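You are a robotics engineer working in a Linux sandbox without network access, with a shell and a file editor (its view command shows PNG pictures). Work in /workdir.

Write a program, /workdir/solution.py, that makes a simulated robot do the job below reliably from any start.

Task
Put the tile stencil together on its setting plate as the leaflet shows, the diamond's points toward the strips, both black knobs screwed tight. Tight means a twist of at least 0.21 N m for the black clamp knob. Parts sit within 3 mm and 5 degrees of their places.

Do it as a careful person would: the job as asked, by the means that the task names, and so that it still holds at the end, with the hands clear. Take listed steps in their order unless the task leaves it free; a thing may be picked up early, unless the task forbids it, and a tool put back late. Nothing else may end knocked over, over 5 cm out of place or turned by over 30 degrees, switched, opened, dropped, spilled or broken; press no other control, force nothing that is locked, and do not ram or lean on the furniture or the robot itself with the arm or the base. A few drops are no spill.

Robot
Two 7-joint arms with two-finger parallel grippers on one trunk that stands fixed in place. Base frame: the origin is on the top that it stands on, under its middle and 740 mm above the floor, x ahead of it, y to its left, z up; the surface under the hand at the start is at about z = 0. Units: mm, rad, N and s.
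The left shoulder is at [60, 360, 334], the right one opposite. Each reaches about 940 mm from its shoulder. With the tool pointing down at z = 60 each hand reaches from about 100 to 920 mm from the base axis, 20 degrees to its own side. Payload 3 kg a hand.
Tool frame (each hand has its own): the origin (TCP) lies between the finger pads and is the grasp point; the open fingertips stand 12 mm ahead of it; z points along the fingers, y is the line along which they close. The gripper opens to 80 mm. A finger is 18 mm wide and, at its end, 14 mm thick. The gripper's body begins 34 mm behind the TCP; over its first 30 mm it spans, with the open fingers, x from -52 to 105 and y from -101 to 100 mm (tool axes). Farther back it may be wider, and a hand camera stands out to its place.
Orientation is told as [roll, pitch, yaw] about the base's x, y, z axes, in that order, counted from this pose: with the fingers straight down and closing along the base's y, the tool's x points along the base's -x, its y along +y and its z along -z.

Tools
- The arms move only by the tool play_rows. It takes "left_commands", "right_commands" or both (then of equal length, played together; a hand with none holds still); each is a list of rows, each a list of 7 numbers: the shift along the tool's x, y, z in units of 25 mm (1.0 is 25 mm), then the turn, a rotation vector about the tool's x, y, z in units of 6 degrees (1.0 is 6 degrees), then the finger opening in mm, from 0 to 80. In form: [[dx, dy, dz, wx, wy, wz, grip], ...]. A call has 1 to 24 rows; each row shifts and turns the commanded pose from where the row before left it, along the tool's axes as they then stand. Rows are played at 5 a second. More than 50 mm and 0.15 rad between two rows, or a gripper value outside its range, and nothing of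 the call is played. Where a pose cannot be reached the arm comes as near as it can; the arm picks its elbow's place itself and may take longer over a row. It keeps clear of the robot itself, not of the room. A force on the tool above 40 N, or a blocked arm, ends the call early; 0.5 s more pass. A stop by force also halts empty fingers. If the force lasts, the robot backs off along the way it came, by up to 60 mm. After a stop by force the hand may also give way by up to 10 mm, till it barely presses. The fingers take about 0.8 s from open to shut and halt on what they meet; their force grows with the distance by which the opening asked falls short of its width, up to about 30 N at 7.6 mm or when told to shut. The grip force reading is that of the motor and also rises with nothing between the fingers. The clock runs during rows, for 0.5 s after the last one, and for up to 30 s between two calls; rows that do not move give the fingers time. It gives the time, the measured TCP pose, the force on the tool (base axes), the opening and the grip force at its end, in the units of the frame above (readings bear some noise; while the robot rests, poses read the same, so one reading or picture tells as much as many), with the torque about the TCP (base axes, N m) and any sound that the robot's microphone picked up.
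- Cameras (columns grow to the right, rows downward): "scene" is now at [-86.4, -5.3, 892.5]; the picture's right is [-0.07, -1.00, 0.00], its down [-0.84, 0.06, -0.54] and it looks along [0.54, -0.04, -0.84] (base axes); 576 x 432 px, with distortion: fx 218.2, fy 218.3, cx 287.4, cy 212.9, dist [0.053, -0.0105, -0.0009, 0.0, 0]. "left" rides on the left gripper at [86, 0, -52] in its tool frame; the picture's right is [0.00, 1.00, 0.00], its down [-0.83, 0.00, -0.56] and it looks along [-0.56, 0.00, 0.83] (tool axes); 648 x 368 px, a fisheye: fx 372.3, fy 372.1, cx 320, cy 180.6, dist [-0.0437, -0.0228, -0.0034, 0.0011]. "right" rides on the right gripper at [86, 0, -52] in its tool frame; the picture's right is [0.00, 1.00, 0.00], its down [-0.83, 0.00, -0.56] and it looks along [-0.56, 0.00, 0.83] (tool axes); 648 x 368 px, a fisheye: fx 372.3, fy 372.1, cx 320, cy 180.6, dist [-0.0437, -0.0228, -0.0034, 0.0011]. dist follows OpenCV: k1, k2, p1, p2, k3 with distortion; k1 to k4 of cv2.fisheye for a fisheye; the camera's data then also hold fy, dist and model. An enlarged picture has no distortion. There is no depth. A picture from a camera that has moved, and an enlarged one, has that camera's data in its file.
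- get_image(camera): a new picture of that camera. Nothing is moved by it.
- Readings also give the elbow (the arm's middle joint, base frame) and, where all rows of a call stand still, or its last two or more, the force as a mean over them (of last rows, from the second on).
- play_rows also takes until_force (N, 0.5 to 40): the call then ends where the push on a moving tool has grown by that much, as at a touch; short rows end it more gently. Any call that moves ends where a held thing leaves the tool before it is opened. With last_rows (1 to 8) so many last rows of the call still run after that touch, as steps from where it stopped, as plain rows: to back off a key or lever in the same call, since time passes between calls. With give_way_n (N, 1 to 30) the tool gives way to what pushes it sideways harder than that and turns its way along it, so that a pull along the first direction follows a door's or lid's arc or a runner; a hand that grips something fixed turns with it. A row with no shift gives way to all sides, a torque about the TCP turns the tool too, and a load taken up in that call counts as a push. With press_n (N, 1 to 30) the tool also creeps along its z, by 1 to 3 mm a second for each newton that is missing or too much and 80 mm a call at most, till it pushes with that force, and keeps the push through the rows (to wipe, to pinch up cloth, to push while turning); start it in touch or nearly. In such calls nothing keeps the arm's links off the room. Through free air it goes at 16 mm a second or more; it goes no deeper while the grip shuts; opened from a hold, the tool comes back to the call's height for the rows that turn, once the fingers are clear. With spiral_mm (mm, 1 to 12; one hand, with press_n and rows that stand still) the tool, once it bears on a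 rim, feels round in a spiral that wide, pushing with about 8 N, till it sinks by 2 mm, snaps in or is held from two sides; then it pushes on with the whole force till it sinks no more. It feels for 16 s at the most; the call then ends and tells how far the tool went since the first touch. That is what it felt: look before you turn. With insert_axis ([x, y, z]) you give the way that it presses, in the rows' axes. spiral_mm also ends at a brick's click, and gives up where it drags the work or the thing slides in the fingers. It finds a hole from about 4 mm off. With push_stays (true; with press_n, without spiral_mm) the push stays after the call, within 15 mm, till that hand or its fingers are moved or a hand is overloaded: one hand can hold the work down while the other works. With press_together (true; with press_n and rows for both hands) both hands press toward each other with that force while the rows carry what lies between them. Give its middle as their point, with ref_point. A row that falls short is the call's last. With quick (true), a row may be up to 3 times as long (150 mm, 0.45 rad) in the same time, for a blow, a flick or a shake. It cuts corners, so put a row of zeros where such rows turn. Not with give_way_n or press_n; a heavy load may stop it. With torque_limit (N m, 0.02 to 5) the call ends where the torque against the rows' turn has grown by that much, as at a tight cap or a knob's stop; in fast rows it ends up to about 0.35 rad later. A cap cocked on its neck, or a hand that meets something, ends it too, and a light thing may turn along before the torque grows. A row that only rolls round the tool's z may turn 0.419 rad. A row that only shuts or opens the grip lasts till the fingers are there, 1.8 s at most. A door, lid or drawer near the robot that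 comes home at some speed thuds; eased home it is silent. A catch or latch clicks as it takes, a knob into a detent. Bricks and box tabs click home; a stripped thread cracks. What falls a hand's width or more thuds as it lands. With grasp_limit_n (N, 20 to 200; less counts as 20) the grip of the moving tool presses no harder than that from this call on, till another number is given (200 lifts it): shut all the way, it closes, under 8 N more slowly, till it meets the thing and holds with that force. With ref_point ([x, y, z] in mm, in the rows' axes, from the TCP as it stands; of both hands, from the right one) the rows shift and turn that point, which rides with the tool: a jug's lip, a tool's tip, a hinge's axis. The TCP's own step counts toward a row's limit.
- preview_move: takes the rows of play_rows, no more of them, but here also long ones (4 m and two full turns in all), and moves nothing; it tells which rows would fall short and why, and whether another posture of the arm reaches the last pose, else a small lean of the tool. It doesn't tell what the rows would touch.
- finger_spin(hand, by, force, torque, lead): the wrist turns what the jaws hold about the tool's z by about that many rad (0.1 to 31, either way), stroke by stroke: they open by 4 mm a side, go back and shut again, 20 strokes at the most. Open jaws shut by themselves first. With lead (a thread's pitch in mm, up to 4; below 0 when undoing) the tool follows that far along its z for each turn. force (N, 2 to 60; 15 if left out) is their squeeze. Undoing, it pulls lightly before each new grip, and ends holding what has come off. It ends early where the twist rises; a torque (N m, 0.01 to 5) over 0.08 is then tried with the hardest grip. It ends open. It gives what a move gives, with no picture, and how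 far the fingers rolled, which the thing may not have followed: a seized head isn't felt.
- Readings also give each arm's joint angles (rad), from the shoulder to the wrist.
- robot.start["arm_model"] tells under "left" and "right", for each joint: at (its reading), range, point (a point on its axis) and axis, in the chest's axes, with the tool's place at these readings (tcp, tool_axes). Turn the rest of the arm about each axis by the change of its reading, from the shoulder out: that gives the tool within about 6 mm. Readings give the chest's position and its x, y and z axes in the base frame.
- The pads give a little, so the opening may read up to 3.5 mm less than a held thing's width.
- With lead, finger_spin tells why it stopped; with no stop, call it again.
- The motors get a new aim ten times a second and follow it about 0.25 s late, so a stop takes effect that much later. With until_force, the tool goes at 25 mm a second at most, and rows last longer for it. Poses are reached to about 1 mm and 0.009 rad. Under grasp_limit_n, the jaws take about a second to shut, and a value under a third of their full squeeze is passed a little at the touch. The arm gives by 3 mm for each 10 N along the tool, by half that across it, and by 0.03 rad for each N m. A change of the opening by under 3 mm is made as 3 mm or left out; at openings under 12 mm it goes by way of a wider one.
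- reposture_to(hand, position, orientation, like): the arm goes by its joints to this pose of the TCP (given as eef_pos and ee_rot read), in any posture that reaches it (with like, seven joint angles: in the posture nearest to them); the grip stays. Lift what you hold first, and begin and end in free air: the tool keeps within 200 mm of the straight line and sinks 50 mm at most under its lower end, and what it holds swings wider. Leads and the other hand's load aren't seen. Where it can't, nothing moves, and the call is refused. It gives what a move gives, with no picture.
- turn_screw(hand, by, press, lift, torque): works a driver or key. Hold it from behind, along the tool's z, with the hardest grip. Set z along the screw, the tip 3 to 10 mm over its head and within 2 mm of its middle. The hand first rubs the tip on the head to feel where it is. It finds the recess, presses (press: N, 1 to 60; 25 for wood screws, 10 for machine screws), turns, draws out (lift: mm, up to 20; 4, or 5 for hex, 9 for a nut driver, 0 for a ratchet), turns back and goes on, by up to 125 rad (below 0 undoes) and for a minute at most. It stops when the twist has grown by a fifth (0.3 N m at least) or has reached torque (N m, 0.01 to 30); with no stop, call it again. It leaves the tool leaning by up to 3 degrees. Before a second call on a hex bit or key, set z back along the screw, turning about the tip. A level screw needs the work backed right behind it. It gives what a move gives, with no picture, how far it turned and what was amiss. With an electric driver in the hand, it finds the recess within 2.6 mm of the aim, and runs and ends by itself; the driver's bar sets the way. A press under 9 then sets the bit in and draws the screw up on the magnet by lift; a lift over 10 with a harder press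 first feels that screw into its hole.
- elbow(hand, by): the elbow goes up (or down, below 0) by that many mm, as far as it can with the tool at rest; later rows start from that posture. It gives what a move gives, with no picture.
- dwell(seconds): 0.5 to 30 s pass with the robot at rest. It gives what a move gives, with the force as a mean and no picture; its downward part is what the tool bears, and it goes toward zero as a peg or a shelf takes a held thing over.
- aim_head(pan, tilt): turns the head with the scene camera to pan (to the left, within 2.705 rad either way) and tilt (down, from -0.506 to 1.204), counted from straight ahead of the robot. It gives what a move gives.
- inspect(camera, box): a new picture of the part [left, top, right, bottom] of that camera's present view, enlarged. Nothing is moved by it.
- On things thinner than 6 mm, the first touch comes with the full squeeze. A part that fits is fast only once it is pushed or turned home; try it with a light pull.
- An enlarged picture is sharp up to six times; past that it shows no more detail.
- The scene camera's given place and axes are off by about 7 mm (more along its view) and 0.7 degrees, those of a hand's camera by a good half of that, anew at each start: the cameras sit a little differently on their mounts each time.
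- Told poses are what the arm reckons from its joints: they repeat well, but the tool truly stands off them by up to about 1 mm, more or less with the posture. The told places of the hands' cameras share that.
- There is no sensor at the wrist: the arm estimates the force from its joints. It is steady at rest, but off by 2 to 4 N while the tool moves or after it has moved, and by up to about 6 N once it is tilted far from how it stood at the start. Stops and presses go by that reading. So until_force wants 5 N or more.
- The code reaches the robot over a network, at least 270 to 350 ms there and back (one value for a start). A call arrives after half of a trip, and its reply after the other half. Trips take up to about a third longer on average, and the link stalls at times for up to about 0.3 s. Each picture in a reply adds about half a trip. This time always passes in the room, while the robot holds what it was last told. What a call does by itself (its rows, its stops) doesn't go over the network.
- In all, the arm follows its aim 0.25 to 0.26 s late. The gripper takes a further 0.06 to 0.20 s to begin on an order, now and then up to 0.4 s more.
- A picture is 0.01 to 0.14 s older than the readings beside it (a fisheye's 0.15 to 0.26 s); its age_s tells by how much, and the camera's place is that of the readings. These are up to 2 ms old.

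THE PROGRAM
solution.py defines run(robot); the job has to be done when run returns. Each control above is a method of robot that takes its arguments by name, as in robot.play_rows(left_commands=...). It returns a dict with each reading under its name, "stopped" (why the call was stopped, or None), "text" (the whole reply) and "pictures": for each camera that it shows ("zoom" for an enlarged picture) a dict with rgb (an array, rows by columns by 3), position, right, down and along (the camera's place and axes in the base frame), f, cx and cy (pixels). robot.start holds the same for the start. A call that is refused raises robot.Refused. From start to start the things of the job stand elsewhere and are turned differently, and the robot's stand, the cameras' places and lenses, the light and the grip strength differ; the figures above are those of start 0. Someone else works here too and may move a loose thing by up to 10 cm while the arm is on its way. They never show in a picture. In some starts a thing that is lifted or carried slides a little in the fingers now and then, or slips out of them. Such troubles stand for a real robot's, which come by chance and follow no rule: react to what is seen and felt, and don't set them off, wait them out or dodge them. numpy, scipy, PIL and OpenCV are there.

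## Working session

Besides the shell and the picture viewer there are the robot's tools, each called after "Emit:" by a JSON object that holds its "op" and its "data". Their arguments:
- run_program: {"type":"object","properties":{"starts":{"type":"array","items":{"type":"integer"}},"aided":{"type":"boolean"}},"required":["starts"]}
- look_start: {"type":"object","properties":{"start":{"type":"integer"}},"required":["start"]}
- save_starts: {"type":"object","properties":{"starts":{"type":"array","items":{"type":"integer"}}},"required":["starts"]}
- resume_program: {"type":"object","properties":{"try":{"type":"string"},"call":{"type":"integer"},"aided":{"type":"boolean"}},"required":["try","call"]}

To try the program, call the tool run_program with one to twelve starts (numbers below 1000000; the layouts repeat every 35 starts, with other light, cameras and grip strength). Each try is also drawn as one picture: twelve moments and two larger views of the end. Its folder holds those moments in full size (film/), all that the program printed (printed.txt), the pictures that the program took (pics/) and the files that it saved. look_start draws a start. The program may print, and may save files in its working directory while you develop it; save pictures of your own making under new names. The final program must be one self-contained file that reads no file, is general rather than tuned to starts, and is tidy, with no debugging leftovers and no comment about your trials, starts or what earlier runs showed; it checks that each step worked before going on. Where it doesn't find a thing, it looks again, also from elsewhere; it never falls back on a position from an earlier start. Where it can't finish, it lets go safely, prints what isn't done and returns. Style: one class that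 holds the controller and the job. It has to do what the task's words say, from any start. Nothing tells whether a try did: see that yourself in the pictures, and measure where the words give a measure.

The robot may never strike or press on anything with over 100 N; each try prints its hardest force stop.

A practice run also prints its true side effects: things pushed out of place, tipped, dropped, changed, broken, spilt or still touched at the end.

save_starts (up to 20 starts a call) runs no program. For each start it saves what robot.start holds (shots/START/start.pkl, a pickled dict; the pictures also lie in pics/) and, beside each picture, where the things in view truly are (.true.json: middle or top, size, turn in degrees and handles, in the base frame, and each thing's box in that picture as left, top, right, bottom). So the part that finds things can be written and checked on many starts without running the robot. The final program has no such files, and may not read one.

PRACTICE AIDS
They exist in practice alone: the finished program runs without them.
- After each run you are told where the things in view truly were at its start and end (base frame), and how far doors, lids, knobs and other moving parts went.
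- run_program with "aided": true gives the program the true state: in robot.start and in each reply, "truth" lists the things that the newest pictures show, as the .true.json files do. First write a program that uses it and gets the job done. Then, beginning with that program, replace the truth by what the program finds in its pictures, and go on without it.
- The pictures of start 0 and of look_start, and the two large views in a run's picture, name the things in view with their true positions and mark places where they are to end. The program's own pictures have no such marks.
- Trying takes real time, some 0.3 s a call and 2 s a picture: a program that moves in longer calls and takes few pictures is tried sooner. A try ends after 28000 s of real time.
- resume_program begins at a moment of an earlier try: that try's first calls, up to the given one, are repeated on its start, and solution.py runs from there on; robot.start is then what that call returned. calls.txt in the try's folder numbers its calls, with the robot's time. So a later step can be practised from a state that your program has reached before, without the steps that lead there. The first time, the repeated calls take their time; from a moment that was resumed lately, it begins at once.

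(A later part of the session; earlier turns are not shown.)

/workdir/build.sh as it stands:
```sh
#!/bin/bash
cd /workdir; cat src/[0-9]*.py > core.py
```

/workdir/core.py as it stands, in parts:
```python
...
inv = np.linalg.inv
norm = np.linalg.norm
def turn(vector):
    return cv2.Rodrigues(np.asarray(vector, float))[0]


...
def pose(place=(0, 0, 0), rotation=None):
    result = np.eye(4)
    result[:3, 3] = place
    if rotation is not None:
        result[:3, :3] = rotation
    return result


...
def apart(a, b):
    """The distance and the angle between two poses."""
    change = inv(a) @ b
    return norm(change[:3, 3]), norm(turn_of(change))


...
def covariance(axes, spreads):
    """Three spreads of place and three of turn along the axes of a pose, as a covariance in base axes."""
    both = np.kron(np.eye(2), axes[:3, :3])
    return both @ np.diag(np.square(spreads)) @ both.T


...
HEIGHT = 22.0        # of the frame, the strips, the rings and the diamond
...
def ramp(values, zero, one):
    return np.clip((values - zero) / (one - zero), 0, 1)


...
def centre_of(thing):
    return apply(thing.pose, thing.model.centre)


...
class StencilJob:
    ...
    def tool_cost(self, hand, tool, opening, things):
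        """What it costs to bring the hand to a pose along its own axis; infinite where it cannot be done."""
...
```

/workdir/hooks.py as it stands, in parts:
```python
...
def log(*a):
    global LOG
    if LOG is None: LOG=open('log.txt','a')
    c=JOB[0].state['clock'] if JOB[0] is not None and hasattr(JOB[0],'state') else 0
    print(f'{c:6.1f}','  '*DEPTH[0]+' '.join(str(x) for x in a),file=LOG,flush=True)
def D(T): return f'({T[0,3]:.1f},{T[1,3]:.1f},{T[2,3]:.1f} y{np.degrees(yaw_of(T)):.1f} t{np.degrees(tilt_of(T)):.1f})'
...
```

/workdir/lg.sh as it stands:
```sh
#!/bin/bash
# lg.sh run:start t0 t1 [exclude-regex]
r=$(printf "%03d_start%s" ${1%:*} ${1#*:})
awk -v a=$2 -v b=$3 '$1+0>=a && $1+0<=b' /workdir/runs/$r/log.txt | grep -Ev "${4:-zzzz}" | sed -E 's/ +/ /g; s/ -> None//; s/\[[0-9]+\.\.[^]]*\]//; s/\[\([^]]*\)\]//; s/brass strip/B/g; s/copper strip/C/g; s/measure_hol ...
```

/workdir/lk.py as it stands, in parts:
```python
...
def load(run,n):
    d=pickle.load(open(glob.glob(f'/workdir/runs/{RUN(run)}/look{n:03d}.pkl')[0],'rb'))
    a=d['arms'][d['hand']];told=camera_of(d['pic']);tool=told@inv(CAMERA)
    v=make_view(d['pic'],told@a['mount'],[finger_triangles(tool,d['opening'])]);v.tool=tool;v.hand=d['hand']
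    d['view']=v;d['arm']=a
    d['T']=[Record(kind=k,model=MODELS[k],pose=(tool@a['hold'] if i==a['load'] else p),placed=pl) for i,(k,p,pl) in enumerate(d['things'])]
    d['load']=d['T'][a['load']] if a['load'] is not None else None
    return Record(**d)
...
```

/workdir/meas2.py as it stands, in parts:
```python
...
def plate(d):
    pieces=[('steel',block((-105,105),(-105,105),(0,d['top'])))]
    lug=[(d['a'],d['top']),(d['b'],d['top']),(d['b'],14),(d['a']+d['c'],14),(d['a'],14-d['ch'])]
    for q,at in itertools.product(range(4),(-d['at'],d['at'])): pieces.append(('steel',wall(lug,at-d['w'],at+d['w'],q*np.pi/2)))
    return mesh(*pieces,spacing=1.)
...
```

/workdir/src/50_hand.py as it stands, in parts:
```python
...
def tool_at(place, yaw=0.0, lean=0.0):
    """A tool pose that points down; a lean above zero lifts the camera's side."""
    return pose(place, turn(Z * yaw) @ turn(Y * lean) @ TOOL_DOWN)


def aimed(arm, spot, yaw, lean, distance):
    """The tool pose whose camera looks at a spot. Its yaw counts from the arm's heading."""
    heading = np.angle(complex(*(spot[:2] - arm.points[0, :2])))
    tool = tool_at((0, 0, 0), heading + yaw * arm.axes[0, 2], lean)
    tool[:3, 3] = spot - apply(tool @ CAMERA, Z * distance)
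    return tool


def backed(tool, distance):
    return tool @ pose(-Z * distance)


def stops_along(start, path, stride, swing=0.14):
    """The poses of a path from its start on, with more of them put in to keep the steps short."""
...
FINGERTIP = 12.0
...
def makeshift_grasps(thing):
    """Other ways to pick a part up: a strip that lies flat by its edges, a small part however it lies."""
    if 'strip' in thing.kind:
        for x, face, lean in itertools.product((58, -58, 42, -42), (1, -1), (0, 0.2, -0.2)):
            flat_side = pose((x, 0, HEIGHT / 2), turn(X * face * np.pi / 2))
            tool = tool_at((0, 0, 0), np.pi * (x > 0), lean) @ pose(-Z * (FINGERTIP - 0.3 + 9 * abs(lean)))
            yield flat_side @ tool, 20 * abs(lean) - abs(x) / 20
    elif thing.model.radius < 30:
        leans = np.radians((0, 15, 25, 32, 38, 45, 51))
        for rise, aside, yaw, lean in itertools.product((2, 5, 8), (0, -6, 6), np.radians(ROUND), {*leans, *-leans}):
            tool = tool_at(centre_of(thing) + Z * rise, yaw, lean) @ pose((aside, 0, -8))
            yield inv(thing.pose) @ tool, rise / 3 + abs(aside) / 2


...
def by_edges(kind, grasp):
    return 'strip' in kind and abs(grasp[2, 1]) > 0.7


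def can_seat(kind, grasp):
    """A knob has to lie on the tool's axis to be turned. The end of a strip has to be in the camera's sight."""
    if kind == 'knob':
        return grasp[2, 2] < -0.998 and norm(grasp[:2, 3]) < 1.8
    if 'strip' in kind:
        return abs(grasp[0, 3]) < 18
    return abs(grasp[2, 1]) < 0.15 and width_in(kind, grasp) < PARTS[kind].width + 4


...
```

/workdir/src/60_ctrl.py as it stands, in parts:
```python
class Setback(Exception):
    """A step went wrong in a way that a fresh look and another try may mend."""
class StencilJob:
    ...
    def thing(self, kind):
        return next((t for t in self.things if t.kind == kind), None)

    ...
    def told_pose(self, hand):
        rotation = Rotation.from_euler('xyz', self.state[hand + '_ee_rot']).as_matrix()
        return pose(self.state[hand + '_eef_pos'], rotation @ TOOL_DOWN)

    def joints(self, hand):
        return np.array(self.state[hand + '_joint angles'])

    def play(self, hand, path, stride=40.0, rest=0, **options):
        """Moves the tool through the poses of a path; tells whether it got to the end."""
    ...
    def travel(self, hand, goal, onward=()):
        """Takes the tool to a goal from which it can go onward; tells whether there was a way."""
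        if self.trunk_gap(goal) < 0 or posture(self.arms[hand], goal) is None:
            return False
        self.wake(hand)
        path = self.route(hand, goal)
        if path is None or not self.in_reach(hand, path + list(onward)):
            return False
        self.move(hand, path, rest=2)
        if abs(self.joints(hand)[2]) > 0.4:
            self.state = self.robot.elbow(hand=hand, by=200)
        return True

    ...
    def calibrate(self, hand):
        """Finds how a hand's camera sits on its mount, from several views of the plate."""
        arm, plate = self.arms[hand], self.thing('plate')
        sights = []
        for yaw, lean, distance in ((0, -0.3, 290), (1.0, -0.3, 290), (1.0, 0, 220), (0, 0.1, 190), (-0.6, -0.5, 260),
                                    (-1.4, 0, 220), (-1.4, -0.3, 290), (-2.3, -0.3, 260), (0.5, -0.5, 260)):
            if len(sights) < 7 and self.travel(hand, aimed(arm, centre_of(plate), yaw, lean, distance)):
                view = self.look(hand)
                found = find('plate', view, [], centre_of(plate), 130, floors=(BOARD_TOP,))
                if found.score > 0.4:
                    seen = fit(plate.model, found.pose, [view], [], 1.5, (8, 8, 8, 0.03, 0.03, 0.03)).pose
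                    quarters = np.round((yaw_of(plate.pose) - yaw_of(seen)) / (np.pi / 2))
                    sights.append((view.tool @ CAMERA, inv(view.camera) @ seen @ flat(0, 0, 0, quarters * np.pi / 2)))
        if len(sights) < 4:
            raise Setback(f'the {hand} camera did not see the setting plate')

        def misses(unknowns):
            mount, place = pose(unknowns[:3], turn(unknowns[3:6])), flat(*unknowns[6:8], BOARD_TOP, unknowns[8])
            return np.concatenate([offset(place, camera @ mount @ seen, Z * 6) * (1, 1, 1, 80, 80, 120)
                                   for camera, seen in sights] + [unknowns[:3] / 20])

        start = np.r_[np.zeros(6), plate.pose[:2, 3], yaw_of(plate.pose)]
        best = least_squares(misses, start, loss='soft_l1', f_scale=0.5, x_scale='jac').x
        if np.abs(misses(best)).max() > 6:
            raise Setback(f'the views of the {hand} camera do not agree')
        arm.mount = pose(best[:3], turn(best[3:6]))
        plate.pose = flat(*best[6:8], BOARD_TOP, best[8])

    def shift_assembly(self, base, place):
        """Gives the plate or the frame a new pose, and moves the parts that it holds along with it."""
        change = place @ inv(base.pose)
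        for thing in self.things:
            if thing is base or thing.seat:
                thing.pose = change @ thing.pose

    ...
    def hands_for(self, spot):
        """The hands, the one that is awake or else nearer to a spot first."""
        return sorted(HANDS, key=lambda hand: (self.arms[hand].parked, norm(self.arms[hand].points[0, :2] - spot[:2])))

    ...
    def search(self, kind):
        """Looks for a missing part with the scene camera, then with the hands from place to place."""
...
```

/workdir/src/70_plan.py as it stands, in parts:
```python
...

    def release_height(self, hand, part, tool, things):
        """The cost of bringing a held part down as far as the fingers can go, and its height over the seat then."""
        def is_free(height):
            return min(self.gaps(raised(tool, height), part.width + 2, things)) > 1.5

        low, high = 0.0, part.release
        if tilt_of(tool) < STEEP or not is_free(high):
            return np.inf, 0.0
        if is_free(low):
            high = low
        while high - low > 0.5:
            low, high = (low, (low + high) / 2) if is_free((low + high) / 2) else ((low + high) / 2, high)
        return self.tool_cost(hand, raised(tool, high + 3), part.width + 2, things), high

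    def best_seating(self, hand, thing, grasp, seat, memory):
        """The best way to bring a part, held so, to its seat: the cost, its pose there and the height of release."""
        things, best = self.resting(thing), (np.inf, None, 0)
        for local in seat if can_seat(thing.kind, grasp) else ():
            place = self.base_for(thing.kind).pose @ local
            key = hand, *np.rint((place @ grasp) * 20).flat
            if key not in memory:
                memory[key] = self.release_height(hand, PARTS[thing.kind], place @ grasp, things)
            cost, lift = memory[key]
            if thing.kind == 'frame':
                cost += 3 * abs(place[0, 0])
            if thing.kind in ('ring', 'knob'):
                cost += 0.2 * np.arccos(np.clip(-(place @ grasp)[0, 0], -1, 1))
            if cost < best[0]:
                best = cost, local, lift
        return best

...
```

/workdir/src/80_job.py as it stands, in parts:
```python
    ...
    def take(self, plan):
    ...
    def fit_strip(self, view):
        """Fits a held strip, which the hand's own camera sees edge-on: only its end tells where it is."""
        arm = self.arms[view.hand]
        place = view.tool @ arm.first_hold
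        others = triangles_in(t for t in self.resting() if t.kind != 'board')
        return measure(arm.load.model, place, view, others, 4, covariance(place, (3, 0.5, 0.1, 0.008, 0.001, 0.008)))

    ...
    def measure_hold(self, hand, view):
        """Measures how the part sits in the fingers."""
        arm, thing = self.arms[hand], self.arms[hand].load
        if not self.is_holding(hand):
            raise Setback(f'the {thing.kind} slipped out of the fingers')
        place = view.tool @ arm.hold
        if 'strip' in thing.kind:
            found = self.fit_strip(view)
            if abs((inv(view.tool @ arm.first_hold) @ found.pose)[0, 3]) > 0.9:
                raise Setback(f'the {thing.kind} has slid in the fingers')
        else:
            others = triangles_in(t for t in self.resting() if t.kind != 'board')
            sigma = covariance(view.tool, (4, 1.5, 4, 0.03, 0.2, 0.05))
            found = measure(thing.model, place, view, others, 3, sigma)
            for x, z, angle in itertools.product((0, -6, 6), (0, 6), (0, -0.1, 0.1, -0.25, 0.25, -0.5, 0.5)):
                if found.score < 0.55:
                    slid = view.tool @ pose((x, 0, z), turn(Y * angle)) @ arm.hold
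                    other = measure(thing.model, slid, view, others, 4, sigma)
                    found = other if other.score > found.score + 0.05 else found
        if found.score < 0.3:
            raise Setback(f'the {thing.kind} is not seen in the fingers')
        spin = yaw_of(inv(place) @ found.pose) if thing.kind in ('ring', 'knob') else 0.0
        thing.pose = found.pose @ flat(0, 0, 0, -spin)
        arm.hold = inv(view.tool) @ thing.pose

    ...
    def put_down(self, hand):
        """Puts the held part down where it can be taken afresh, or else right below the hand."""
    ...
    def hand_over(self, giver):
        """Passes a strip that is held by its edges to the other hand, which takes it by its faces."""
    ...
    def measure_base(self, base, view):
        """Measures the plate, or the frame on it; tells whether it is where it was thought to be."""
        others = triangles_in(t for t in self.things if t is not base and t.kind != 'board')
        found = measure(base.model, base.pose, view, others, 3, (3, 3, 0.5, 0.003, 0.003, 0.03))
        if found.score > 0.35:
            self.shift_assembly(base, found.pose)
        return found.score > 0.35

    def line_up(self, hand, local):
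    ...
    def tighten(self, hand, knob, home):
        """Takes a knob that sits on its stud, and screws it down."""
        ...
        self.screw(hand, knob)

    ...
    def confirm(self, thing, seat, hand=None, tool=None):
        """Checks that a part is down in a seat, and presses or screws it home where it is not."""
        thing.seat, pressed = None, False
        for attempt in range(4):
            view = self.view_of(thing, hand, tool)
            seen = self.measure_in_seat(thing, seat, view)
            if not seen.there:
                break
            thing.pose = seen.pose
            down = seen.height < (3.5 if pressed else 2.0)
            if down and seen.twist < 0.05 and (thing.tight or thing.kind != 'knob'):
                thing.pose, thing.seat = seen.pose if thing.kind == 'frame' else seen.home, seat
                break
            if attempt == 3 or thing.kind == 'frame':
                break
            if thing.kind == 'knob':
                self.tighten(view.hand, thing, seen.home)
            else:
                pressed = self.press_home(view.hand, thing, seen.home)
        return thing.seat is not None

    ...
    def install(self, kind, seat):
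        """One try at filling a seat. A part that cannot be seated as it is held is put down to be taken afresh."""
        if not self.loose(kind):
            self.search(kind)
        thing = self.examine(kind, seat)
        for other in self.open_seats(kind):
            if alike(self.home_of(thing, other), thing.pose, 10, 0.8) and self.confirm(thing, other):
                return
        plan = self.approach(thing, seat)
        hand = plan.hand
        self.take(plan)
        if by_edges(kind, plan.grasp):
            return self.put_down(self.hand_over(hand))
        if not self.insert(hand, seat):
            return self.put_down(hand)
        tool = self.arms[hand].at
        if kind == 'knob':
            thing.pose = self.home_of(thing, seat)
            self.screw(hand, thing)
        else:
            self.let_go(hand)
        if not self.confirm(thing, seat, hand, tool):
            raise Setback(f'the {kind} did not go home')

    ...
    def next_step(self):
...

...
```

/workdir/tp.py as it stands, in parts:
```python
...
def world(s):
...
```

```bash
cd /workdir; python3 - <<'E'
import re
def sub(f,a,b):
    s=open(f).read();assert s.count(a)==1,(f,a,s.count(a));open(f,'w').write(s.replace(a,b))
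# calibration
sub('src/60_ctrl.py','''        sights = []
        for yaw, lean, distance in ((0, -0.3, 290), (1.0, -0.3, 290), (1.0, 0, 220), (0, 0.1, 190), (-0.6, -0.5, 260),
                                    (-1.4, 0, 220), (-1.4, -0.3, 290), (-2.3, -0.3, 260), (0.5, -0.5, 260)):
            if len(sights) < 7 and self.travel(hand, aimed(arm, centre_of(plate), yaw, lean, distance)):
''','''        tools = [aimed(arm, centre_of(plate), yaw, lean, distance) for yaw in np.arange(1.8, -2.5, -0.6)
                 for lean, distance in ((-0.5, 260), (-0.3, 290), (0, 220), (0.15, 190), (0.35, 240))]
        tools = [tool for tool in tools if self.tool_cost(hand, tool, arm.grip, self.things) < 2.5]
        sights = []
        for tool in most_varied(tools, 8):
            if self.travel(hand, tool):
''')
sub('src/50_hand.py','''def backed(tool, distance):''','''def most_varied(tools, count):
    """A few of the poses that differ as much as possible, in their given order."""
    chosen = []
    for _ in tools[:count]:
        gaps = [min((np.dot(apart(tool, tools[i]), (0.005, 1)) for i in chosen), default=0) for tool in tools]
        chosen.append(np.argmax(gaps))
    return [tools[i] for i in sorted(chosen)]


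def backed(tool, distance):''')
sub('src/60_ctrl.py','''        if abs(self.joints(hand)[2]) > 0.4:
''','''        if abs(np.prod(np.sin(self.joints(hand)[1:3]))) > 0.3:
''')
# base by edges
sub('src/80_job.py','''        if found.score > 0.35:
            self.shift_assembly(base, found.pose)
        return found.score > 0.35
''','''        there = found.met > 0.42 and found.count > 50
        if there:
            self.shift_assembly(base, found.pose)
        return there
''')
# strip
sub('src/80_job.py','''others, 4, covariance(place, (3, 0.5, 0.1, 0.008, 0.001, 0.008)))''','''others, 1.5, covariance(place, (0.6, 0.5, 0.1, 0.008, 0.001, 0.008)))''')
sub('src/80_job.py','''            if abs((inv(view.tool @ arm.first_hold) @ found.pose)[0, 3]) > 0.9:
                raise Setback(f'the {thing.kind} has slid in the fingers')
''','')
sub('src/50_hand.py','''        for x, face, lean in itertools.product((58, -58, 42, -42), (1, -1), (0, 0.2, -0.2)):
            flat_side = pose((x, 0, HEIGHT / 2), turn(X * face * np.pi / 2))
            tool = tool_at((0, 0, 0), np.pi * (x > 0), lean) @ pose(-Z * (FINGERTIP - 0.3 + 9 * abs(lean)))
            yield flat_side @ tool, 20 * abs(lean) - abs(x) / 20
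''','''        leans = np.arange(-0.75, 0.8, 0.125)
        for x, face, yaw, lean in itertools.product(np.linspace(-66, 66, 13), (1, -1), (0, np.pi), leans):
            corner = pose((x, 0, HEIGHT / 2), turn(X * face * np.pi / 2)) @ tool_at(Z * 0.3, yaw, lean)
            yield corner @ pose((9 * np.sign(lean), 0, -FINGERTIP)), abs(lean) * (8 + abs(x) / 4) + abs(abs(x) - 50) / 8
''')
E
./build.sh; cat t8.py; cat t9.py | head -30; cat > t14.py <<'E'
from tp import *
for s in range(25):
    j=world(s);plate=j.thing('plate');out=[]
    j.things=[t for t in j.things if t.kind in('board','plate','leaflet')]
    for hand,arm in j.arms.items():
        P=[(yaw,lean,d) for yaw in np.arange(1.8,-2.5,-0.6) for lean,d in ((-0.5,260),(-0.3,290),(0,220),(0.15,190),(0.35,240))]
        T=[aimed(arm,centre_of(plate),*p) for p in P];ok=[i for i,t in enumerate(T) if j.tool_cost(hand,t,80,j.things)<2.5]
        ch=most_varied([T[i] for i in ok],8)
        out.append(f'{hand[0]} {len(ok)} '+(' '.join(f'{P[i][0]:.1f}/{P[i][1]}' for i in ok if any(T[i] is c for c in ch)) if s%6==5 or len(ok)<16 else ''))
    print(s,plate.pose[:2,3].round(),out)
E
OMP_NUM_THREADS=1 timeout 500 python3 t14.py
```

```text
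from tp import *
j=world(5)
for giver in HANDS:
  taker, side = ('right', -1) if giver == 'left' else ('left', 1)
  th=j.loose('brass strip')[0]
  for held,c in makeshift_grasps(th):
    if c>-2.5: continue
    grasp = tool_at((-55 * np.sign(held[0, 3]), 0, HEIGHT), np.pi * (held[0, 3] < 0))
    slant = pose(rotation=turn(-X * side * np.pi / 4)) @ flat(0, 0, 0, np.pi * (held[1, 2] * side < 0))
    P=[(x,yaw) for x in (330, 400, 470) for yaw in range(-60, 61, 20)]
    places = [flat(x, 0, 230, np.radians(yaw)) @ slant for x,yaw in P]
    costs = [j.tool_cost(taker, p @ grasp, 40, []) + j.tool_cost(giver, p @ held, 40, []) for p in places]
    i=np.argmin(costs);print(giver,held[:3,3].round(),np.isfinite(costs).sum(),P[i],round(costs[i],2),(places[i]@held)[:3,2].round(2),(places[i]@grasp)[:3,2].round(2),posture(j.arms[giver],places[i]@held),posture(j.arms[taker],places[i]@grasp))
from lk import *
import re
rng=np.random.default_rng(0)
for kind in ('plate','frame'):
  true=[];false=[]
  for run in sys.argv[1:]:
    log=open(f'runs/{RUN(run)}/log.txt').read()
    L=re.findall(r'measure_base '+kind+r'\([^)]*\) view(\d+) -> \w+ .*?met ([\d.]+) col ([\d.]+) sh ([\d.]+)',log)
    true+=[tuple(map(float,x[1:])) for x in L]
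    for x in L[::max(1,len(L)//6)]:
        d=load(run,int(x[0]));b=next(t for t in d.T if t.kind==kind)
        for r in (7,12,24,48,70):
            a=rng.uniform(0,6.28);S=flat(r*np.cos(a),r*np.sin(a),0)
            oth=[apply((S if t.placed else np.eye(4))@t.pose,t.model.triangles) for t in d.T if t is not b and t.kind!='board']
            f=measure(b.model,S@b.pose,d.view,oth,3,(3,3,.5,.003,.003,.03))
            if norm(f.pose[:3,3]-b.pose[:3,3])>2: false.append((f.met,f.colour,f.score,r))
  true=np.array(true);false=np.array(false)
  print(kind,len(true),'true met',np.quantile(true[:,0],(0,.02,.1,.5)),'col',np.quantile(true[:,1],(0,.02,.1,.5)),'sh',np.quantile(true[:,2],(0,.02,.1,.5)))
  print('  false met',np.quantile(false[:,0],(.5,.9,.98,1)),'score',np.quantile(false[:,2],(.5,.9,.98,1)),false[np.argsort(-false[:,0])[:4]].round(2).tolist())
0 [385. 156.] ['l 27 ', 'r 31 ']
1 [353. 150.] ['l 27 ', 'r 32 ']
2 [353. 100.] ['l 27 ', 'r 31 ']
3 [353. 100.] ['l 27 ', 'r 31 ']
4 [353. 150.] ['l 27 ', 'r 32 ']
5 [397.  19.] ['l 29 1.8/-0.3 1.8/0.35 1.2/-0.5 0.6/-0.5 0.6/0.35 -0.6/0.15 -1.2/-0.3 -2.4/0.35', 'r 30 1.8/-0.3 1.8/0.35 0.6/-0.5 0.6/0.35 0.0/-0.3 -0.6/0.15 -1.2/-0.3 -2.4/0.35']
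6 [355. 162.] ['l 26 ', 'r 32 ']
7 [330.  61.] ['l 27 ', 'r 31 ']
8 [353. 150.] ['l 27 ', 'r 32 ']
9 [406. 183.] ['l 27 ', 'r 31 ']
10 [375. 128.] ['l 27 ', 'r 33 ']
11 [353. 150.] ['l 27 1.8/-0.5 1.8/0.15 1.2/-0.3 0.6/0.35 -0.6/0.35 -1.2/0 -2.4/-0.5 -2.4/0.35', 'r 32 1.8/-0.5 1.8/0.15 1.2/-0.3 0.6/0.35 0.0/-0.5 -0.6/0.15 -1.2/-0.3 -1.8/0.35']
12 [373. 121.] ['l 27 ', 'r 31 ']
13 [399.  46.] ['l 28 ', 'r 30 ']
14 [353. 150.] ['l 27 ', 'r 32 ']
15 [353. 150.] ['l 27 ', 'r 32 ']
16 [404. 168.] ['l 27 ', 'r 31 ']
17 [354. 122.] ['l 27 1.8/-0.5 1.8/0.15 1.2/-0.3 0.6/0.35 0.0/0 -1.2/0 -2.4/-0.5 -2.4/0.35', 'r 32 1.8/-0.5 1.8/0.15 1.2/-0.3 0.6/0.35 0.0/-0.5 -0.6/0.15 -1.2/-0.3 -2.4/0.35']
18 [353.  81.] ['l 27 ', 'r 31 ']
19 [379. 158.] ['l 27 ', 'r 31 ']
20 [353. 150.] ['l 27 ', 'r 32 ']
21 [353.  50.] ['l 27 ', 'r 31 ']
22 [355. 192.] ['l 25 ', 'r 31 ']
23 [337. 161.] ['l 25 1.8/-0.5 1.8/0.15 1.2/-0.3 0.6/0.35 -0.6/0.35 -1.2/0 -1.8/0.35 -2.4/-0.5', 'r 32 1.8/-0.5 1.8/0.15 1.2/-0.3 0.6/0.35 0.0/-0.5 -0.6/0.15 -1.2/-0.3 -1.8/0.35']
24 [383. 128.] ['l 27 ', 'r 32 ']
```

```bash
cd /workdir; W=230 ./lg.sh 15:58 0 70 | head -24
```

```text
 0.0 find_bench 
 6.8 reposture left [-2.3 -0.2 0. 1. 0. 1.8 0. ] 
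 14.4 reposture right [-2.3 -0.2 0. 1. 0. 1.8 0. ] 
 15.9 calibrate left
 15.9 travel left (229.0,226.2,178.9 y141.6 t162.8) -> False 
 15.9 travel left (342.6,274.4,178.9 y84.3 t162.8) -> False 
 24.4 reposture left [ 0.2 -0.45 0. 2.4 0. 1.19 0.2 ] 
 28.9 travel left (333.6,183.4,152.0 y84.3 t180.0) -> True 
 28.9 look left -> view1 call 13 q[ 0.61 -0.3 -0.05 2.96 -0.03 0.48 -1.08] F[0.1, 0.5, 0.2] 
 33.4 travel left (322.2,152.4,128.7 y141.6 t174.3) -> True 
 33.4 look left -> view2 call 16 q[ 0.51 -0.15 0.17 2.87 0.05 0.52 -0.03] F[-1.0, 1.8, 1.8] 
 33.4 travel left (199.6,155.4,136.5 y176.0 t151.4) -> False 
 39.6 travel left (302.2,121.5,152.0 y-138.1 t180.0) -> True 
 39.6 look left -> view3 call 20 q[ 0.41 -0.27 0.43 2.91 0.24 0.5 1.34] F[-0.6, 1.8, 1.6] 
 39.6 travel left (234.1,60.5,178.9 y-138.1 t162.8) -> False 
 39.6 travel left (336.2,41.3,160.2 y-86.6 t162.8) -> False 
 39.6 travel left (278.9,266.5,136.5 y113.0 t151.4) -> False 
 39.6 calibrate RAISED Setback('the left camera did not see the setting plate')
 39.6 find_bench RAISED Setback('the left camera did not see the setting plate')
 39.6 find_bench 
 49.1 reposture left [-2.3 -0.2 0. 1. 0. 1.8 0. ] 
 50.5 calibrate left
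 50.5 travel left (229.5,226.2,178.5 y141.7 t162.8) -> False 
 50.5 travel left (343.0,274.6,178.5 y84.4 t162.8) -> False 
```

```bash
cd /workdir; cat > ed.py <<'E'
def sub(f,a,b):
    f='/workdir/src/'+f if '/' not in f else f
    s=open(f).read();assert s.count(a)==1,(f,a,s.count(a));open(f,'w').write(s.replace(a,b))
E
python3 - <<'E'
from ed import sub
sub('60_ctrl.py','''        for tool in most_varied(tools, 8):
            if self.travel(hand, tool):
''','''        for tool in most_varied(tools, 7) + tools:
            if len(sights) < 7 and self.travel(hand, tool):
''')
sub('50_hand.py','''tool_at(Z * 0.3, yaw, lean)
            yield corner @ pose((9 * np.sign(lean), 0, -FINGERTIP)), abs(lean) * (8 + abs(x) / 4) + abs(abs(x) - 50) / 8
''','''tool_at(-Z * 0.3, yaw, lean)
            cost = abs(lean) * (8 + abs(x) / 4) + abs(abs(x) - 50) / 8 + 2 * (x * np.cos(yaw) > 0)
            yield corner @ pose((9 * np.sign(lean), 0, -FINGERTIP)), cost
''')
sub('50_hand.py','''        return abs(grasp[0, 3]) < 18
''','''        return abs(grasp[0, 3]) < 18 and not by_edges(kind, grasp)
''')
sub('80_job.py','''        if by_edges(kind, plan.grasp):
            return self.put_down(self.hand_over(hand))
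''','''        if by_edges(kind, plan.grasp):
            return self.put_down(self.hand_over(hand) if abs(plan.grasp[0, 3]) > 25 else hand)
''')
sub('70_plan.py','''            if thing.kind in ('ring', 'knob'):
''','''            if thing.kind == 'knob':
                cost += self.cramp(hand, place)
            if thing.kind in ('ring', 'knob'):
''')
sub('70_plan.py','''    def release_height(''','''    def cramp(self, hand, place):
        """What it costs to screw at a place so near the arm's base that the arm is folded up."""
        return 6 * ramp(norm(place[:2, 3] - self.arms[hand].points[0, :2]), 400, 320)

    def release_height(''')
sub('80_job.py','''                self.tighten(view.hand, thing, seen.home)
''','''                self.tighten(min(self.hands_for(seen.home[:3, 3]), key=lambda h: self.cramp(h, seen.home)), thing, seen.home)
''')
E
./build.sh
cat > provoke.py <<'E'
# dev only: emulated slips. CONF: kind -> list of carries (by index) that slip, or a probability
import os,re,numpy as np,core as K,json
CONF=json.load(open('/workdir/prov.json'))
def install(robot):
    import hooks
    start=int(re.search(r'start(\d+)',os.getcwd()).group(1));rng=np.random.default_rng(start+CONF.get('seed',0))
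    S=K.StencilJob;play,take,next_step=S.play,S.take,S.next_step;st=dict(left=None,n={})
    def take2(self,plan):
        k=plan.thing.kind;i=st['n'][k]=st['n'].get(k,-1)+1;c=CONF.get(k,0)
        hit=(i in c) if isinstance(c,list) else rng.random()<c
        st['left']=int(rng.integers(*CONF.get('rows',(2,40)))) if hit else None
        return take(self,plan)
    def play2(self,hand,path,stride=40.0,rest=0,**o):
        arm=self.arms[hand]
        if st['left'] is not None and arm.load and path and not o:
            stops=K.stops_along(arm.at,path,stride)[1:]
            if len(stops)>=st['left']:
                n=st['left'];st['left']=None
                if not play(self,hand,stops[:n],stride): return False
                hooks.log('## PROVOKED slip',arm.load.kind,hooks.D(arm.at@arm.hold))
                w=self.state[hand+'_opening']
                self.state=self.robot.play_rows(**{hand+'_commands':[[0]*6+[min(80,w+8)]]*4})
                self.state=dict(self.robot.play_rows(**{hand+'_commands':[[0]*7]*4}),stopped='the held thing left the tool')
                arm.at=self.told_pose(hand);return False
            st['left']-=len(stops)
        return play(self,hand,path,stride,rest,**o)
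    def next2(self):
        s=next_step(self)
        return None if s and s[0]==CONF.get('stop') else s
    S.take,S.play,S.next_step=take2,play2,next2
E
echo '{"brass strip":[0],"copper strip":[1],"rows":[4,22],"stop":"ring"}' > prov.json; cat solution.py
```

```text
import sys
sys.path.insert(0,'/workdir')
from hooks import run
```

Emit:
{"op": "run_program", "data": {"starts": [58,36,37,39], "aided": true}}

```text
start 58: the program ran to its end; ended at 629 s after 295 calls; force stops 0; side effects: none; picture: runs/016_start58/film.png
truly, at the start (base frame, mm): setting plate middle [337.0, 161.0, 19.0], turned 71.0 degrees; stencil frame middle [464.0, -185.0, 31.0], turned -93.0 degrees; brass strip middle [248.0, 415.0, 23.0], turned -90.0 degrees; copper strip middle [303.0, 415.0, 23.0], turned -90.0 degrees; brass strip middle [413.0, 415.0, 23.0], turned -90.0 degrees; copper strip middle [358.0, 415.0, 23.0], turned -90.0 degrees; brass ring middle [303.0, -20.0, 23.0], turned -90.0 degrees; brass ring middle [303.0, -92.0, 23.0], turned -90.0 degrees; brass ring middle [158.0, -40.0, 11.0], turned 33.0 degrees; brass ring middle [169.0, -113.0, 17.0], turned -17.0 degrees; copper diamond middle [303.0, -165.0, 23.0], turned -62.0 degrees; stencil handle middle [476.0, 480.0, 37.0], turned -111.0 degrees; black clamp knob middle [245.0, -281.0, 13.0], turned 97.0 degrees; black clamp knob middle [221.0, -217.0, 22.0], turned 80.0 degrees; stencil leaflet middle [647.0, 166.0, 133.0], turned -90.0 degrees; stencil ware board middle [353.0, 150.0, 10.0], turned -90.0 degrees
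truly, at the end (base frame, mm): setting plate middle [337.0, 161.0, 19.0], turned 71.0 degrees; stencil frame middle [338.0, 161.0, 37.0], turned -109.0 degrees; brass strip middle [315.0, 169.0, 29.0], turned 71.0 degrees; copper strip middle [330.0, 139.0, 29.0], turned 160.0 degrees; brass strip middle [360.0, 153.0, 29.0], turned -109.0 degrees; copper strip middle [346.0, 184.0, 29.0], turned -20.0 degrees; brass ring middle [303.0, -20.0, 23.0], turned -90.0 degrees; brass ring middle [303.0, -92.0, 23.0], turned -90.0 degrees; brass ring middle [158.0, -40.0, 11.0], turned 33.0 degrees; brass ring middle [168.0, -113.0, 17.0], turned -17.0 degrees; copper diamond middle [303.0, -165.0, 23.0], turned -62.0 degrees; stencil handle middle [476.0, 480.0, 37.0], turned -111.0 degrees; black clamp knob middle [241.0, -282.0, 12.0], turned 122.0 degrees; black clamp knob middle [221.0, -217.0, 22.0], turned 80.0 degrees
Setback: the left arm did not get through: the held thing left the tool
Setback: the left arm did not get through: the held thing left the tool
Not done: 4 x ring
Not done: 1 x diamond
Not done: 1 x handle
Not done: 2 x knob

start 36: the program ran to its end; ended at 942 s after 389 calls; force stops 0; side effects: none; picture: runs/016_start36/film.png
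truly, at the start (base frame, mm): setting plate middle [353.0, 150.0, 19.0], turned -90.0 degrees; stencil frame middle [475.0, -187.0, 31.0], turned 156.0 degrees; brass strip middle [248.0, 415.0, 23.0], turned -90.0 degrees; copper strip middle [303.0, 415.0, 23.0], turned -90.0 degrees; brass strip middle [413.0, 415.0, 23.0], turned -90.0 degrees; copper strip middle [358.0, 415.0, 23.0], turned -90.0 degrees; brass ring middle [267.0, -26.0, 23.0], turned -5.0 degrees; brass ring middle [303.0, -92.0, 23.0], turned -90.0 degrees; brass ring middle [204.0, 3.0, 23.0], turned 77.0 degrees; brass ring middle [231.0, -92.0, 23.0], turned -90.0 degrees; copper diamond middle [291.0, -157.0, 23.0], turned -78.0 degrees; stencil handle middle [478.0, 415.0, 37.0], turned -90.0 degrees; black clamp knob middle [161.0, -200.0, 10.0], turned -77.0 degrees; black clamp knob middle [191.0, -261.0, 22.0], turned 102.0 degrees; stencil leaflet middle [636.0, 157.0, 133.0], turned -91.0 degrees; stencil ware board middle [353.0, 150.0, 10.0], turned -90.0 degrees
truly, at the end (base frame, mm): setting plate middle [354.0, 152.0, 19.0], turned -90.0 degrees; stencil frame middle [353.0, 151.0, 37.0], turned -90.0 degrees; brass strip middle [329.0, 151.0, 29.0], turned 90.0 degrees; copper strip middle [284.0, 428.0, 17.0], turned -90.0 degrees; brass strip middle [378.0, 152.0, 29.0], turned -90.0 degrees; copper strip middle [353.0, 176.0, 29.0], turned 0.0 degrees; brass ring middle [267.0, -26.0, 23.0], turned -5.0 degrees; brass ring middle [303.0, -92.0, 23.0], turned -90.0 degrees; brass ring middle [204.0, 3.0, 23.0], turned 76.0 degrees; brass ring middle [231.0, -92.0, 23.0], turned -90.0 degrees; copper diamond middle [291.0, -157.0, 23.0], turned -78.0 degrees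; stencil handle middle [478.0, 415.0, 37.0], turned -90.0 degrees; black clamp knob middle [161.0, -200.0, 10.0], turned -77.0 degrees; black clamp knob middle [191.0, -261.0, 22.0], turned 102.0 degrees
Setback: the right arm did not get through: stopped in row 7 (right hand): the held thing left the tool; the commanded pose is now the measured one
Setback: the left arm did not get through: the held thing left the tool
Setback: the brass strip is not where it was
Setback: the brass strip would not go in
Setback: the left arm did not get through: stopped in row 17 (left hand): the held thing left the tool; the commanded pose is now the measured one
Setback: the left arm did not get through: stopped in row 7 (left hand): the held thing left the tool; the commanded pose is now the measured one
Setback: found no way to take the copper strip
Setback: found no way to take the copper strip
Setback: found no way to take the copper strip
Setback: found no way to take the copper strip
Setback: found no way to take the copper strip
Setback: found no way to take the copper strip
Setback: found no way to take the copper strip
Setback: found no way to take the copper strip
Setback: found no way to take the copper strip
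Setback: found no way to take the copper strip
Setback: found no way to take the copper strip
Not done: 2 x copper strip
Not done: 4 x ring
Not done: 1 x diamond
Not done: 1 x handle
Not done: 2 x knob

start 37: the program ran to its end; ended at 557 s after 267 calls; force stops 0; side effects: none; picture: runs/016_start37/film.png
truly, at the start (base frame, mm): setting plate middle [353.0, 100.0, 19.0], turned -90.0 degrees; stencil frame middle [437.0, -283.0, 31.0], turned -88.0 degrees; brass strip middle [248.0, 365.0, 23.0], turned -90.0 degrees; copper strip middle [303.0, 365.0, 23.0], turned -90.0 degrees; brass strip middle [413.0, 365.0, 23.0], turned -90.0 degrees; copper strip middle [358.0, 365.0, 23.0], turned -90.0 degrees; brass ring middle [303.0, -70.0, 23.0], turned -90.0 degrees; brass ring middle [164.0, -121.0, 11.0], turned 65.0 degrees; brass ring middle [131.0, -44.0, 11.0], turned -59.0 degrees; brass ring middle [252.0, -165.0, 23.0], turned 77.0 degrees; copper diamond middle [265.0, -314.0, 23.0], turned -3.0 degrees; stencil handle middle [478.0, 365.0, 37.0], turned -90.0 degrees; black clamp knob middle [309.0, -126.0, 22.0], turned -178.0 degrees; black clamp knob middle [142.0, -212.0, 10.0], turned 21.0 degrees; stencil leaflet middle [637.0, 116.0, 133.0], turned -89.0 degrees; stencil ware board middle [353.0, 100.0, 10.0], turned -90.0 degrees
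truly, at the end (base frame, mm): setting plate middle [353.0, 100.0, 19.0], turned -90.0 degrees; stencil frame middle [352.0, 100.0, 37.0], turned -90.0 degrees; brass strip middle [329.0, 100.0, 29.0], turned -90.0 degrees; copper strip middle [352.0, 76.0, 29.0], turned 0.0 degrees; brass strip middle [377.0, 100.0, 29.0], turned -90.0 degrees; copper strip middle [353.0, 124.0, 29.0], turned -180.0 degrees; brass ring middle [303.0, -70.0, 23.0], turned -90.0 degrees; brass ring middle [164.0, -121.0, 11.0], turned 65.0 degrees; brass ring middle [131.0, -44.0, 11.0], turned -59.0 degrees; brass ring middle [252.0, -165.0, 23.0], turned 77.0 degrees; copper diamond middle [265.0, -314.0, 23.0], turned -3.0 degrees; stencil handle middle [478.0, 365.0, 37.0], turned -90.0 degrees; black clamp knob middle [309.0, -126.0, 22.0], turned -178.0 degrees; black clamp knob middle [142.0, -212.0, 10.0], turned 21.0 degrees
Setback: the right arm did not get through: the held thing left the tool
Setback: the right arm did not get through: stopped in row 6 (right hand): the held thing left the tool; the commanded pose is now the measured one
Setback: the right arm did not get through: the held thing left the tool
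Not done: 4 x ring
Not done: 1 x diamond
Not done: 1 x handle
Not done: 2 x knob

start 39: the program ran to its end; ended at 560 s after 207 calls; force stops 0; side effects: none; picture: runs/016_start39/film.png
truly, at the start (base frame, mm): setting plate middle [353.0, 150.0, 19.0], turned -90.0 degrees; stencil frame middle [434.0, -206.0, 31.0], turned 172.0 degrees; brass strip middle [248.0, 415.0, 23.0], turned -90.0 degrees; copper strip middle [303.0, 415.0, 23.0], turned -90.0 degrees; brass strip middle [413.0, 415.0, 23.0], turned -90.0 degrees; copper strip middle [358.0, 415.0, 23.0], turned -90.0 degrees; brass ring middle [299.0, 3.0, 23.0], turned -113.0 degrees; brass ring middle [272.0, -96.0, 23.0], turned 50.0 degrees; brass ring middle [178.0, -14.0, 19.0], turned -168.0 degrees; brass ring middle [171.0, -99.0, 18.0], turned -21.0 degrees; copper diamond middle [176.0, -178.0, 18.0], turned -86.0 degrees; stencil handle middle [559.0, 472.0, 25.0], turned -107.0 degrees; black clamp knob middle [262.0, -193.0, 22.0], turned -72.0 degrees; black clamp knob middle [158.0, -262.0, 10.0], turned -134.0 degrees; stencil leaflet middle [635.0, 150.0, 133.0], turned -90.0 degrees; stencil ware board middle [353.0, 150.0, 10.0], turned -90.0 degrees
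truly, at the end (base frame, mm): setting plate middle [353.0, 150.0, 19.0], turned -90.0 degrees; stencil frame middle [353.0, 150.0, 37.0], turned -90.0 degrees; brass strip middle [329.0, 150.0, 29.0], turned 90.0 degrees; copper strip middle [303.0, 415.0, 23.0], turned -90.0 degrees; brass strip middle [393.0, 378.0, 17.0], turned -86.0 degrees; copper strip middle [358.0, 415.0, 23.0], turned -90.0 degrees; brass ring middle [299.0, 3.0, 23.0], turned -113.0 degrees; brass ring middle [272.0, -96.0, 23.0], turned 50.0 degrees; brass ring middle [178.0, -14.0, 19.0], turned -168.0 degrees; brass ring middle [171.0, -99.0, 18.0], turned -21.0 degrees; copper diamond middle [176.0, -178.0, 18.0], turned -86.0 degrees; stencil handle middle [559.0, 472.0, 25.0], turned -107.0 degrees; black clamp knob middle [262.0, -193.0, 22.0], turned -72.0 degrees; black clamp knob middle [158.0, -262.0, 10.0], turned -134.0 degrees
Setback: the left arm did not get through: the held thing left the tool
Setback: found no way to take the brass strip
Setback: found no way to take the brass strip
Setback: found no way to take the brass strip
Setback: found no way to take the brass strip
Setback: found no way to take the brass strip
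Setback: found no way to take the brass strip
Setback: found no way to take the brass strip
Setback: found no way to take the brass strip
Setback: found no way to take the brass strip
Setback: found no way to take the brass strip
Setback: found no way to take the brass strip
Not done: 1 x brass strip
Not done: 2 x copper strip
Not done: 4 x ring
Not done: 1 x diamond
Not done: 1 x handle
Not done: 2 x knob
```

```bash
cd /workdir; for s in 58 36 37 39; do echo == $s; grep -E "PROVOKED|held thing left|hand_over|RAISED|take plan.*strip|put_down|= examine.*strip" runs/016_start$s/log.txt | grep -v "travel RAISED\|insert RAISED\|install RAISED" | sed -E 's/ +/ /g; s/brass strip/B/g; s/copper strip/C/g; s/tool\([^)]*\)//' | cut -c1-135 | awk '!/found no way/ || c++<1' | awk '!/examine/ || d++<9'; done
```

```text
== 58
 200.3 = examine -> B(412.1,415.0,12.0 y-90.2 t0.1) [3.1s]
 205.6 take plan[left B(412.1,415.0,12.0 y-90.2 t0.1)  grasp(1.9,-0.0,22.3 y-0.0 t165.0)]
 218.7 ## PROVOKED slip B (408.3,351.5,87.6 y-139.7 t5.5)
 226.1 = examine -> B(247.0,415.1,12.2 y90.0 t0.2) [1.3s]
 230.2 take plan[left B(247.0,415.1,12.2 y90.0 t0.2)  grasp(1.4,0.0,22.4 y180.0 t142.5)]
 314.1 = examine -> B(412.8,343.6,13.8 y33.9 t90.5) [2.1s]
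 318.3 take plan[right B(412.8,343.6,13.8 y33.9 t90.5)  grasp(-66.0,11.7,11.0 y180.0 t90.0)]
 326.7 hand_over right
 350.0 = hand_over -> left 
 350.0 put_down left
 372.1 = examine -> B(415.5,-158.3,12.2 y89.8 t0.2) [1.6s]
 376.4 take plan[left B(415.5,-158.3,12.2 y89.8 t0.2)  grasp(4.0,-0.0,21.5 y-0.0 t180.0)]
 410.1 = examine -> C(357.5,414.7,12.4 y-90.3 t0.3) [2.2s]
 415.0 take plan[left C(357.5,414.7,12.4 y-90.3 t0.3)  grasp(-1.9,0.0,22.3 y180.0 t165.0)]
 451.3 = examine -> C(302.0,414.9,12.3 y-90.0 t0.3) [2.2s]
 456.1 take plan[left C(302.0,414.9,12.3 y-90.0 t0.3)  grasp(-0.3,0.0,22.5 y-0.0 t150.0)]
 469.4 ## PROVOKED slip C (354.4,221.5,87.1 y-172.4 t1.0)
 525.2 = examine -> C(371.1,243.9,42.4 y47.0 t92.5) [6.8s]
 533.8 take plan[right C(371.1,243.9,42.4 y47.0 t92.5)  grasp(55.0,11.7,11.0 y-0.0 t90.0)]
 542.5 hand_over right
 568.0 = hand_over -> left 
 568.0 put_down left
 590.4 = examine -> C(413.8,-154.0,12.4 y-90.2 t0.3) [1.7s]
 595.0 take plan[left C(413.8,-154.0,12.4 y-90.2 t0.3)  grasp(-1.9,0.0,22.3 y180.0 t165.0)]
== 36
 154.2 # 68 play_rows stopped in row 7 (right hand): the held thing left the tool; the commanded pose is now the measured one | 
 156.2 take RAISED Setback('the right arm did not get through: stopped in row 7 (right hand): the held thing left the tool; the command
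 240.4 = examine -> B(412.3,415.1,12.0 y-90.0 t0.0) [2.2s]
 245.4 take plan[left B(412.3,415.1,12.0 y-90.0 t0.0)  grasp(-4.0,0.0,21.5 y180.0 t180.0)]
 257.6 ## PROVOKED slip B (397.0,271.6,68.4 y-89.9 t0.3)
 273.2 = examine -> B(247.6,415.8,12.2 y-89.9 t0.1) [1.3s]
 277.2 take plan[left B(247.6,415.8,12.2 y-89.9 t0.1)  grasp(-1.4,0.0,22.4 y-0.0 t142.5)]
 356.4 examine RAISED Setback('the B is not where it was')
 392.5 = examine -> B(400.4,286.7,35.4 y86.0 t0.4) [1.7s]
 396.7 take plan[left B(400.4,286.7,35.4 y86.0 t0.4)  grasp(4.0,-0.0,21.5 y-0.0 t180.0)]
 502.2 put_down left
 550.0 = examine -> B(409.2,-153.6,12.0 y-90.4 t0.0) [1.1s]
 553.9 take plan[left B(409.2,-153.6,12.0 y-90.4 t0.0)  grasp(-4.0,0.0,21.5 y180.0 t180.0)]
 581.7 = examine -> C(357.3,415.3,12.2 y-90.1 t0.2) [2.0s]
 586.2 take plan[left C(357.3,415.3,12.2 y-90.1 t0.2)  grasp(-1.9,0.0,22.3 y180.0 t165.0)]
 595.0 # 280 play_rows stopped in row 17 (left hand): the held thing left the tool; the commanded pose is now the measured one | 
 608.5 = examine -> C(302.6,416.1,12.0 y-90.0 t0.0) [2.4s]
 613.5 take plan[left C(302.6,416.1,12.0 y-90.0 t0.0)  grasp(-0.3,0.0,22.5 y-0.0 t150.0)]
 619.0 # 292 play_rows stopped in row 7 (left hand): the held thing left the tool; the commanded pose is now the measured one | 
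 621.7 take RAISED Setback('the left arm did not get through: stopped in row 7 (left hand): the held thing left the tool; the commanded
 661.8 = examine -> C(294.6,428.5,20.8 y-89.6 t108.7) [3.2s]
 661.8 approach RAISED Setback('found no way to take the C')
 669.7 = examine -> C(294.0,428.6,20.6 y-89.7 t108.6) [3.3s]
== 37
 184.6 = examine -> B(412.5,364.6,12.3 y89.9 t0.2) [2.2s]
 189.5 take plan[right B(412.5,364.6,12.3 y89.9 t0.2)  grasp(-5.8,0.0,20.2 y180.0 t165.0)]
 201.4 ## PROVOKED slip B (376.4,99.3,60.8 y90.1 t0.1)
 218.1 = examine -> B(247.7,365.2,12.6 y-90.1 t0.4) [1.4s]
 222.2 take plan[right B(247.7,365.2,12.6 y-90.1 t0.4)  grasp(55.3,0.0,23.8 y180.0 t135.0)]
 229.9 put_down right
 229.9 # 111 play_rows stopped in row 6 (right hand): the held thing left the tool; the commanded pose is now the measured one | 
 233.0 put_down RAISED Setback('the right arm did not get through: stopped in row 6 (right hand): the held thing left the tool; the com
 275.8 = examine -> B(377.9,99.7,17.4 y90.0 t0.0) [1.4s]
 302.2 = examine -> B(278.8,314.8,12.0 y78.0 t0.1) [2.3s]
 307.2 take plan[right B(278.8,314.8,12.0 y78.0 t0.1)  grasp(-50.0,0.0,26.0 y180.0 t180.0)]
 315.2 put_down right
 329.2 = examine -> B(413.4,-110.4,12.1 y89.9 t0.1) [1.6s]
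 333.4 take plan[right B(413.4,-110.4,12.1 y89.9 t0.1)  grasp(-4.0,0.0,21.5 y180.0 t180.0)]
 362.6 = examine -> C(302.3,365.1,12.1 y-89.9 t0.1) [2.2s]
 367.4 take plan[right C(302.3,365.1,12.1 y-89.9 t0.1)  grasp(4.0,-0.0,21.5 y-0.0 t180.0)]
 397.1 = examine -> C(357.4,364.9,12.0 y-90.0 t0.1) [2.1s]
 401.8 take plan[right C(357.4,364.9,12.0 y-90.0 t0.1)  grasp(4.0,-0.0,21.5 y-0.0 t180.0)]
 414.2 ## PROVOKED slip C (358.5,241.2,68.3 y-32.2 t0.2)
 454.2 = examine -> C(359.6,242.2,13.9 y149.6 t90.3) [2.4s]
 458.7 take plan[right C(359.6,242.2,13.9 y149.6 t90.3)  grasp(55.0,11.7,11.0 y-0.0 t90.0)]
 467.0 hand_over right
 491.3 = hand_over -> left 
 491.3 put_down left
 512.6 = examine -> C(413.4,-200.3,12.3 y-90.0 t0.3) [1.0s]
 516.3 take plan[left C(413.4,-200.3,12.3 y-90.0 t0.3)  grasp(-4.0,0.0,21.5 y180.0 t180.0)]
== 39
 187.7 = examine -> B(412.0,416.0,12.2 y90.1 t0.1) [2.7s]
 192.4 take plan[left B(412.0,416.0,12.2 y90.1 t0.1)  grasp(4.0,-0.0,21.5 y-0.0 t180.0)]
 203.2 ## PROVOKED slip B (414.1,379.0,88.1 y90.1 t0.3)
 214.9 = examine -> B(247.3,415.8,12.1 y90.2 t0.0) [1.9s]
 219.3 take plan[left B(247.3,415.8,12.1 y90.2 t0.0)  grasp(1.4,0.0,22.4 y180.0 t142.5)]
 293.7 = examine -> B(402.8,378.7,21.4 y-85.6 t110.3) [5.2s]
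 293.7 approach RAISED Setback('found no way to take the B')
 304.4 = examine -> B(402.4,379.1,21.5 y-85.6 t111.1) [4.8s]
 344.6 = examine -> B(402.4,379.0,21.6 y-85.6 t111.2) [4.9s]
 354.9 = examine -> B(402.7,378.7,21.3 y-85.6 t110.5) [4.5s]
 394.3 = examine -> B(402.5,378.8,21.5 y-85.6 t110.5) [4.6s]
 405.5 = examine -> B(402.5,378.6,21.4 y-85.6 t110.2) [5.1s]
 444.7 = examine -> B(402.6,378.5,21.4 y-85.6 t110.8) [4.5s]
```

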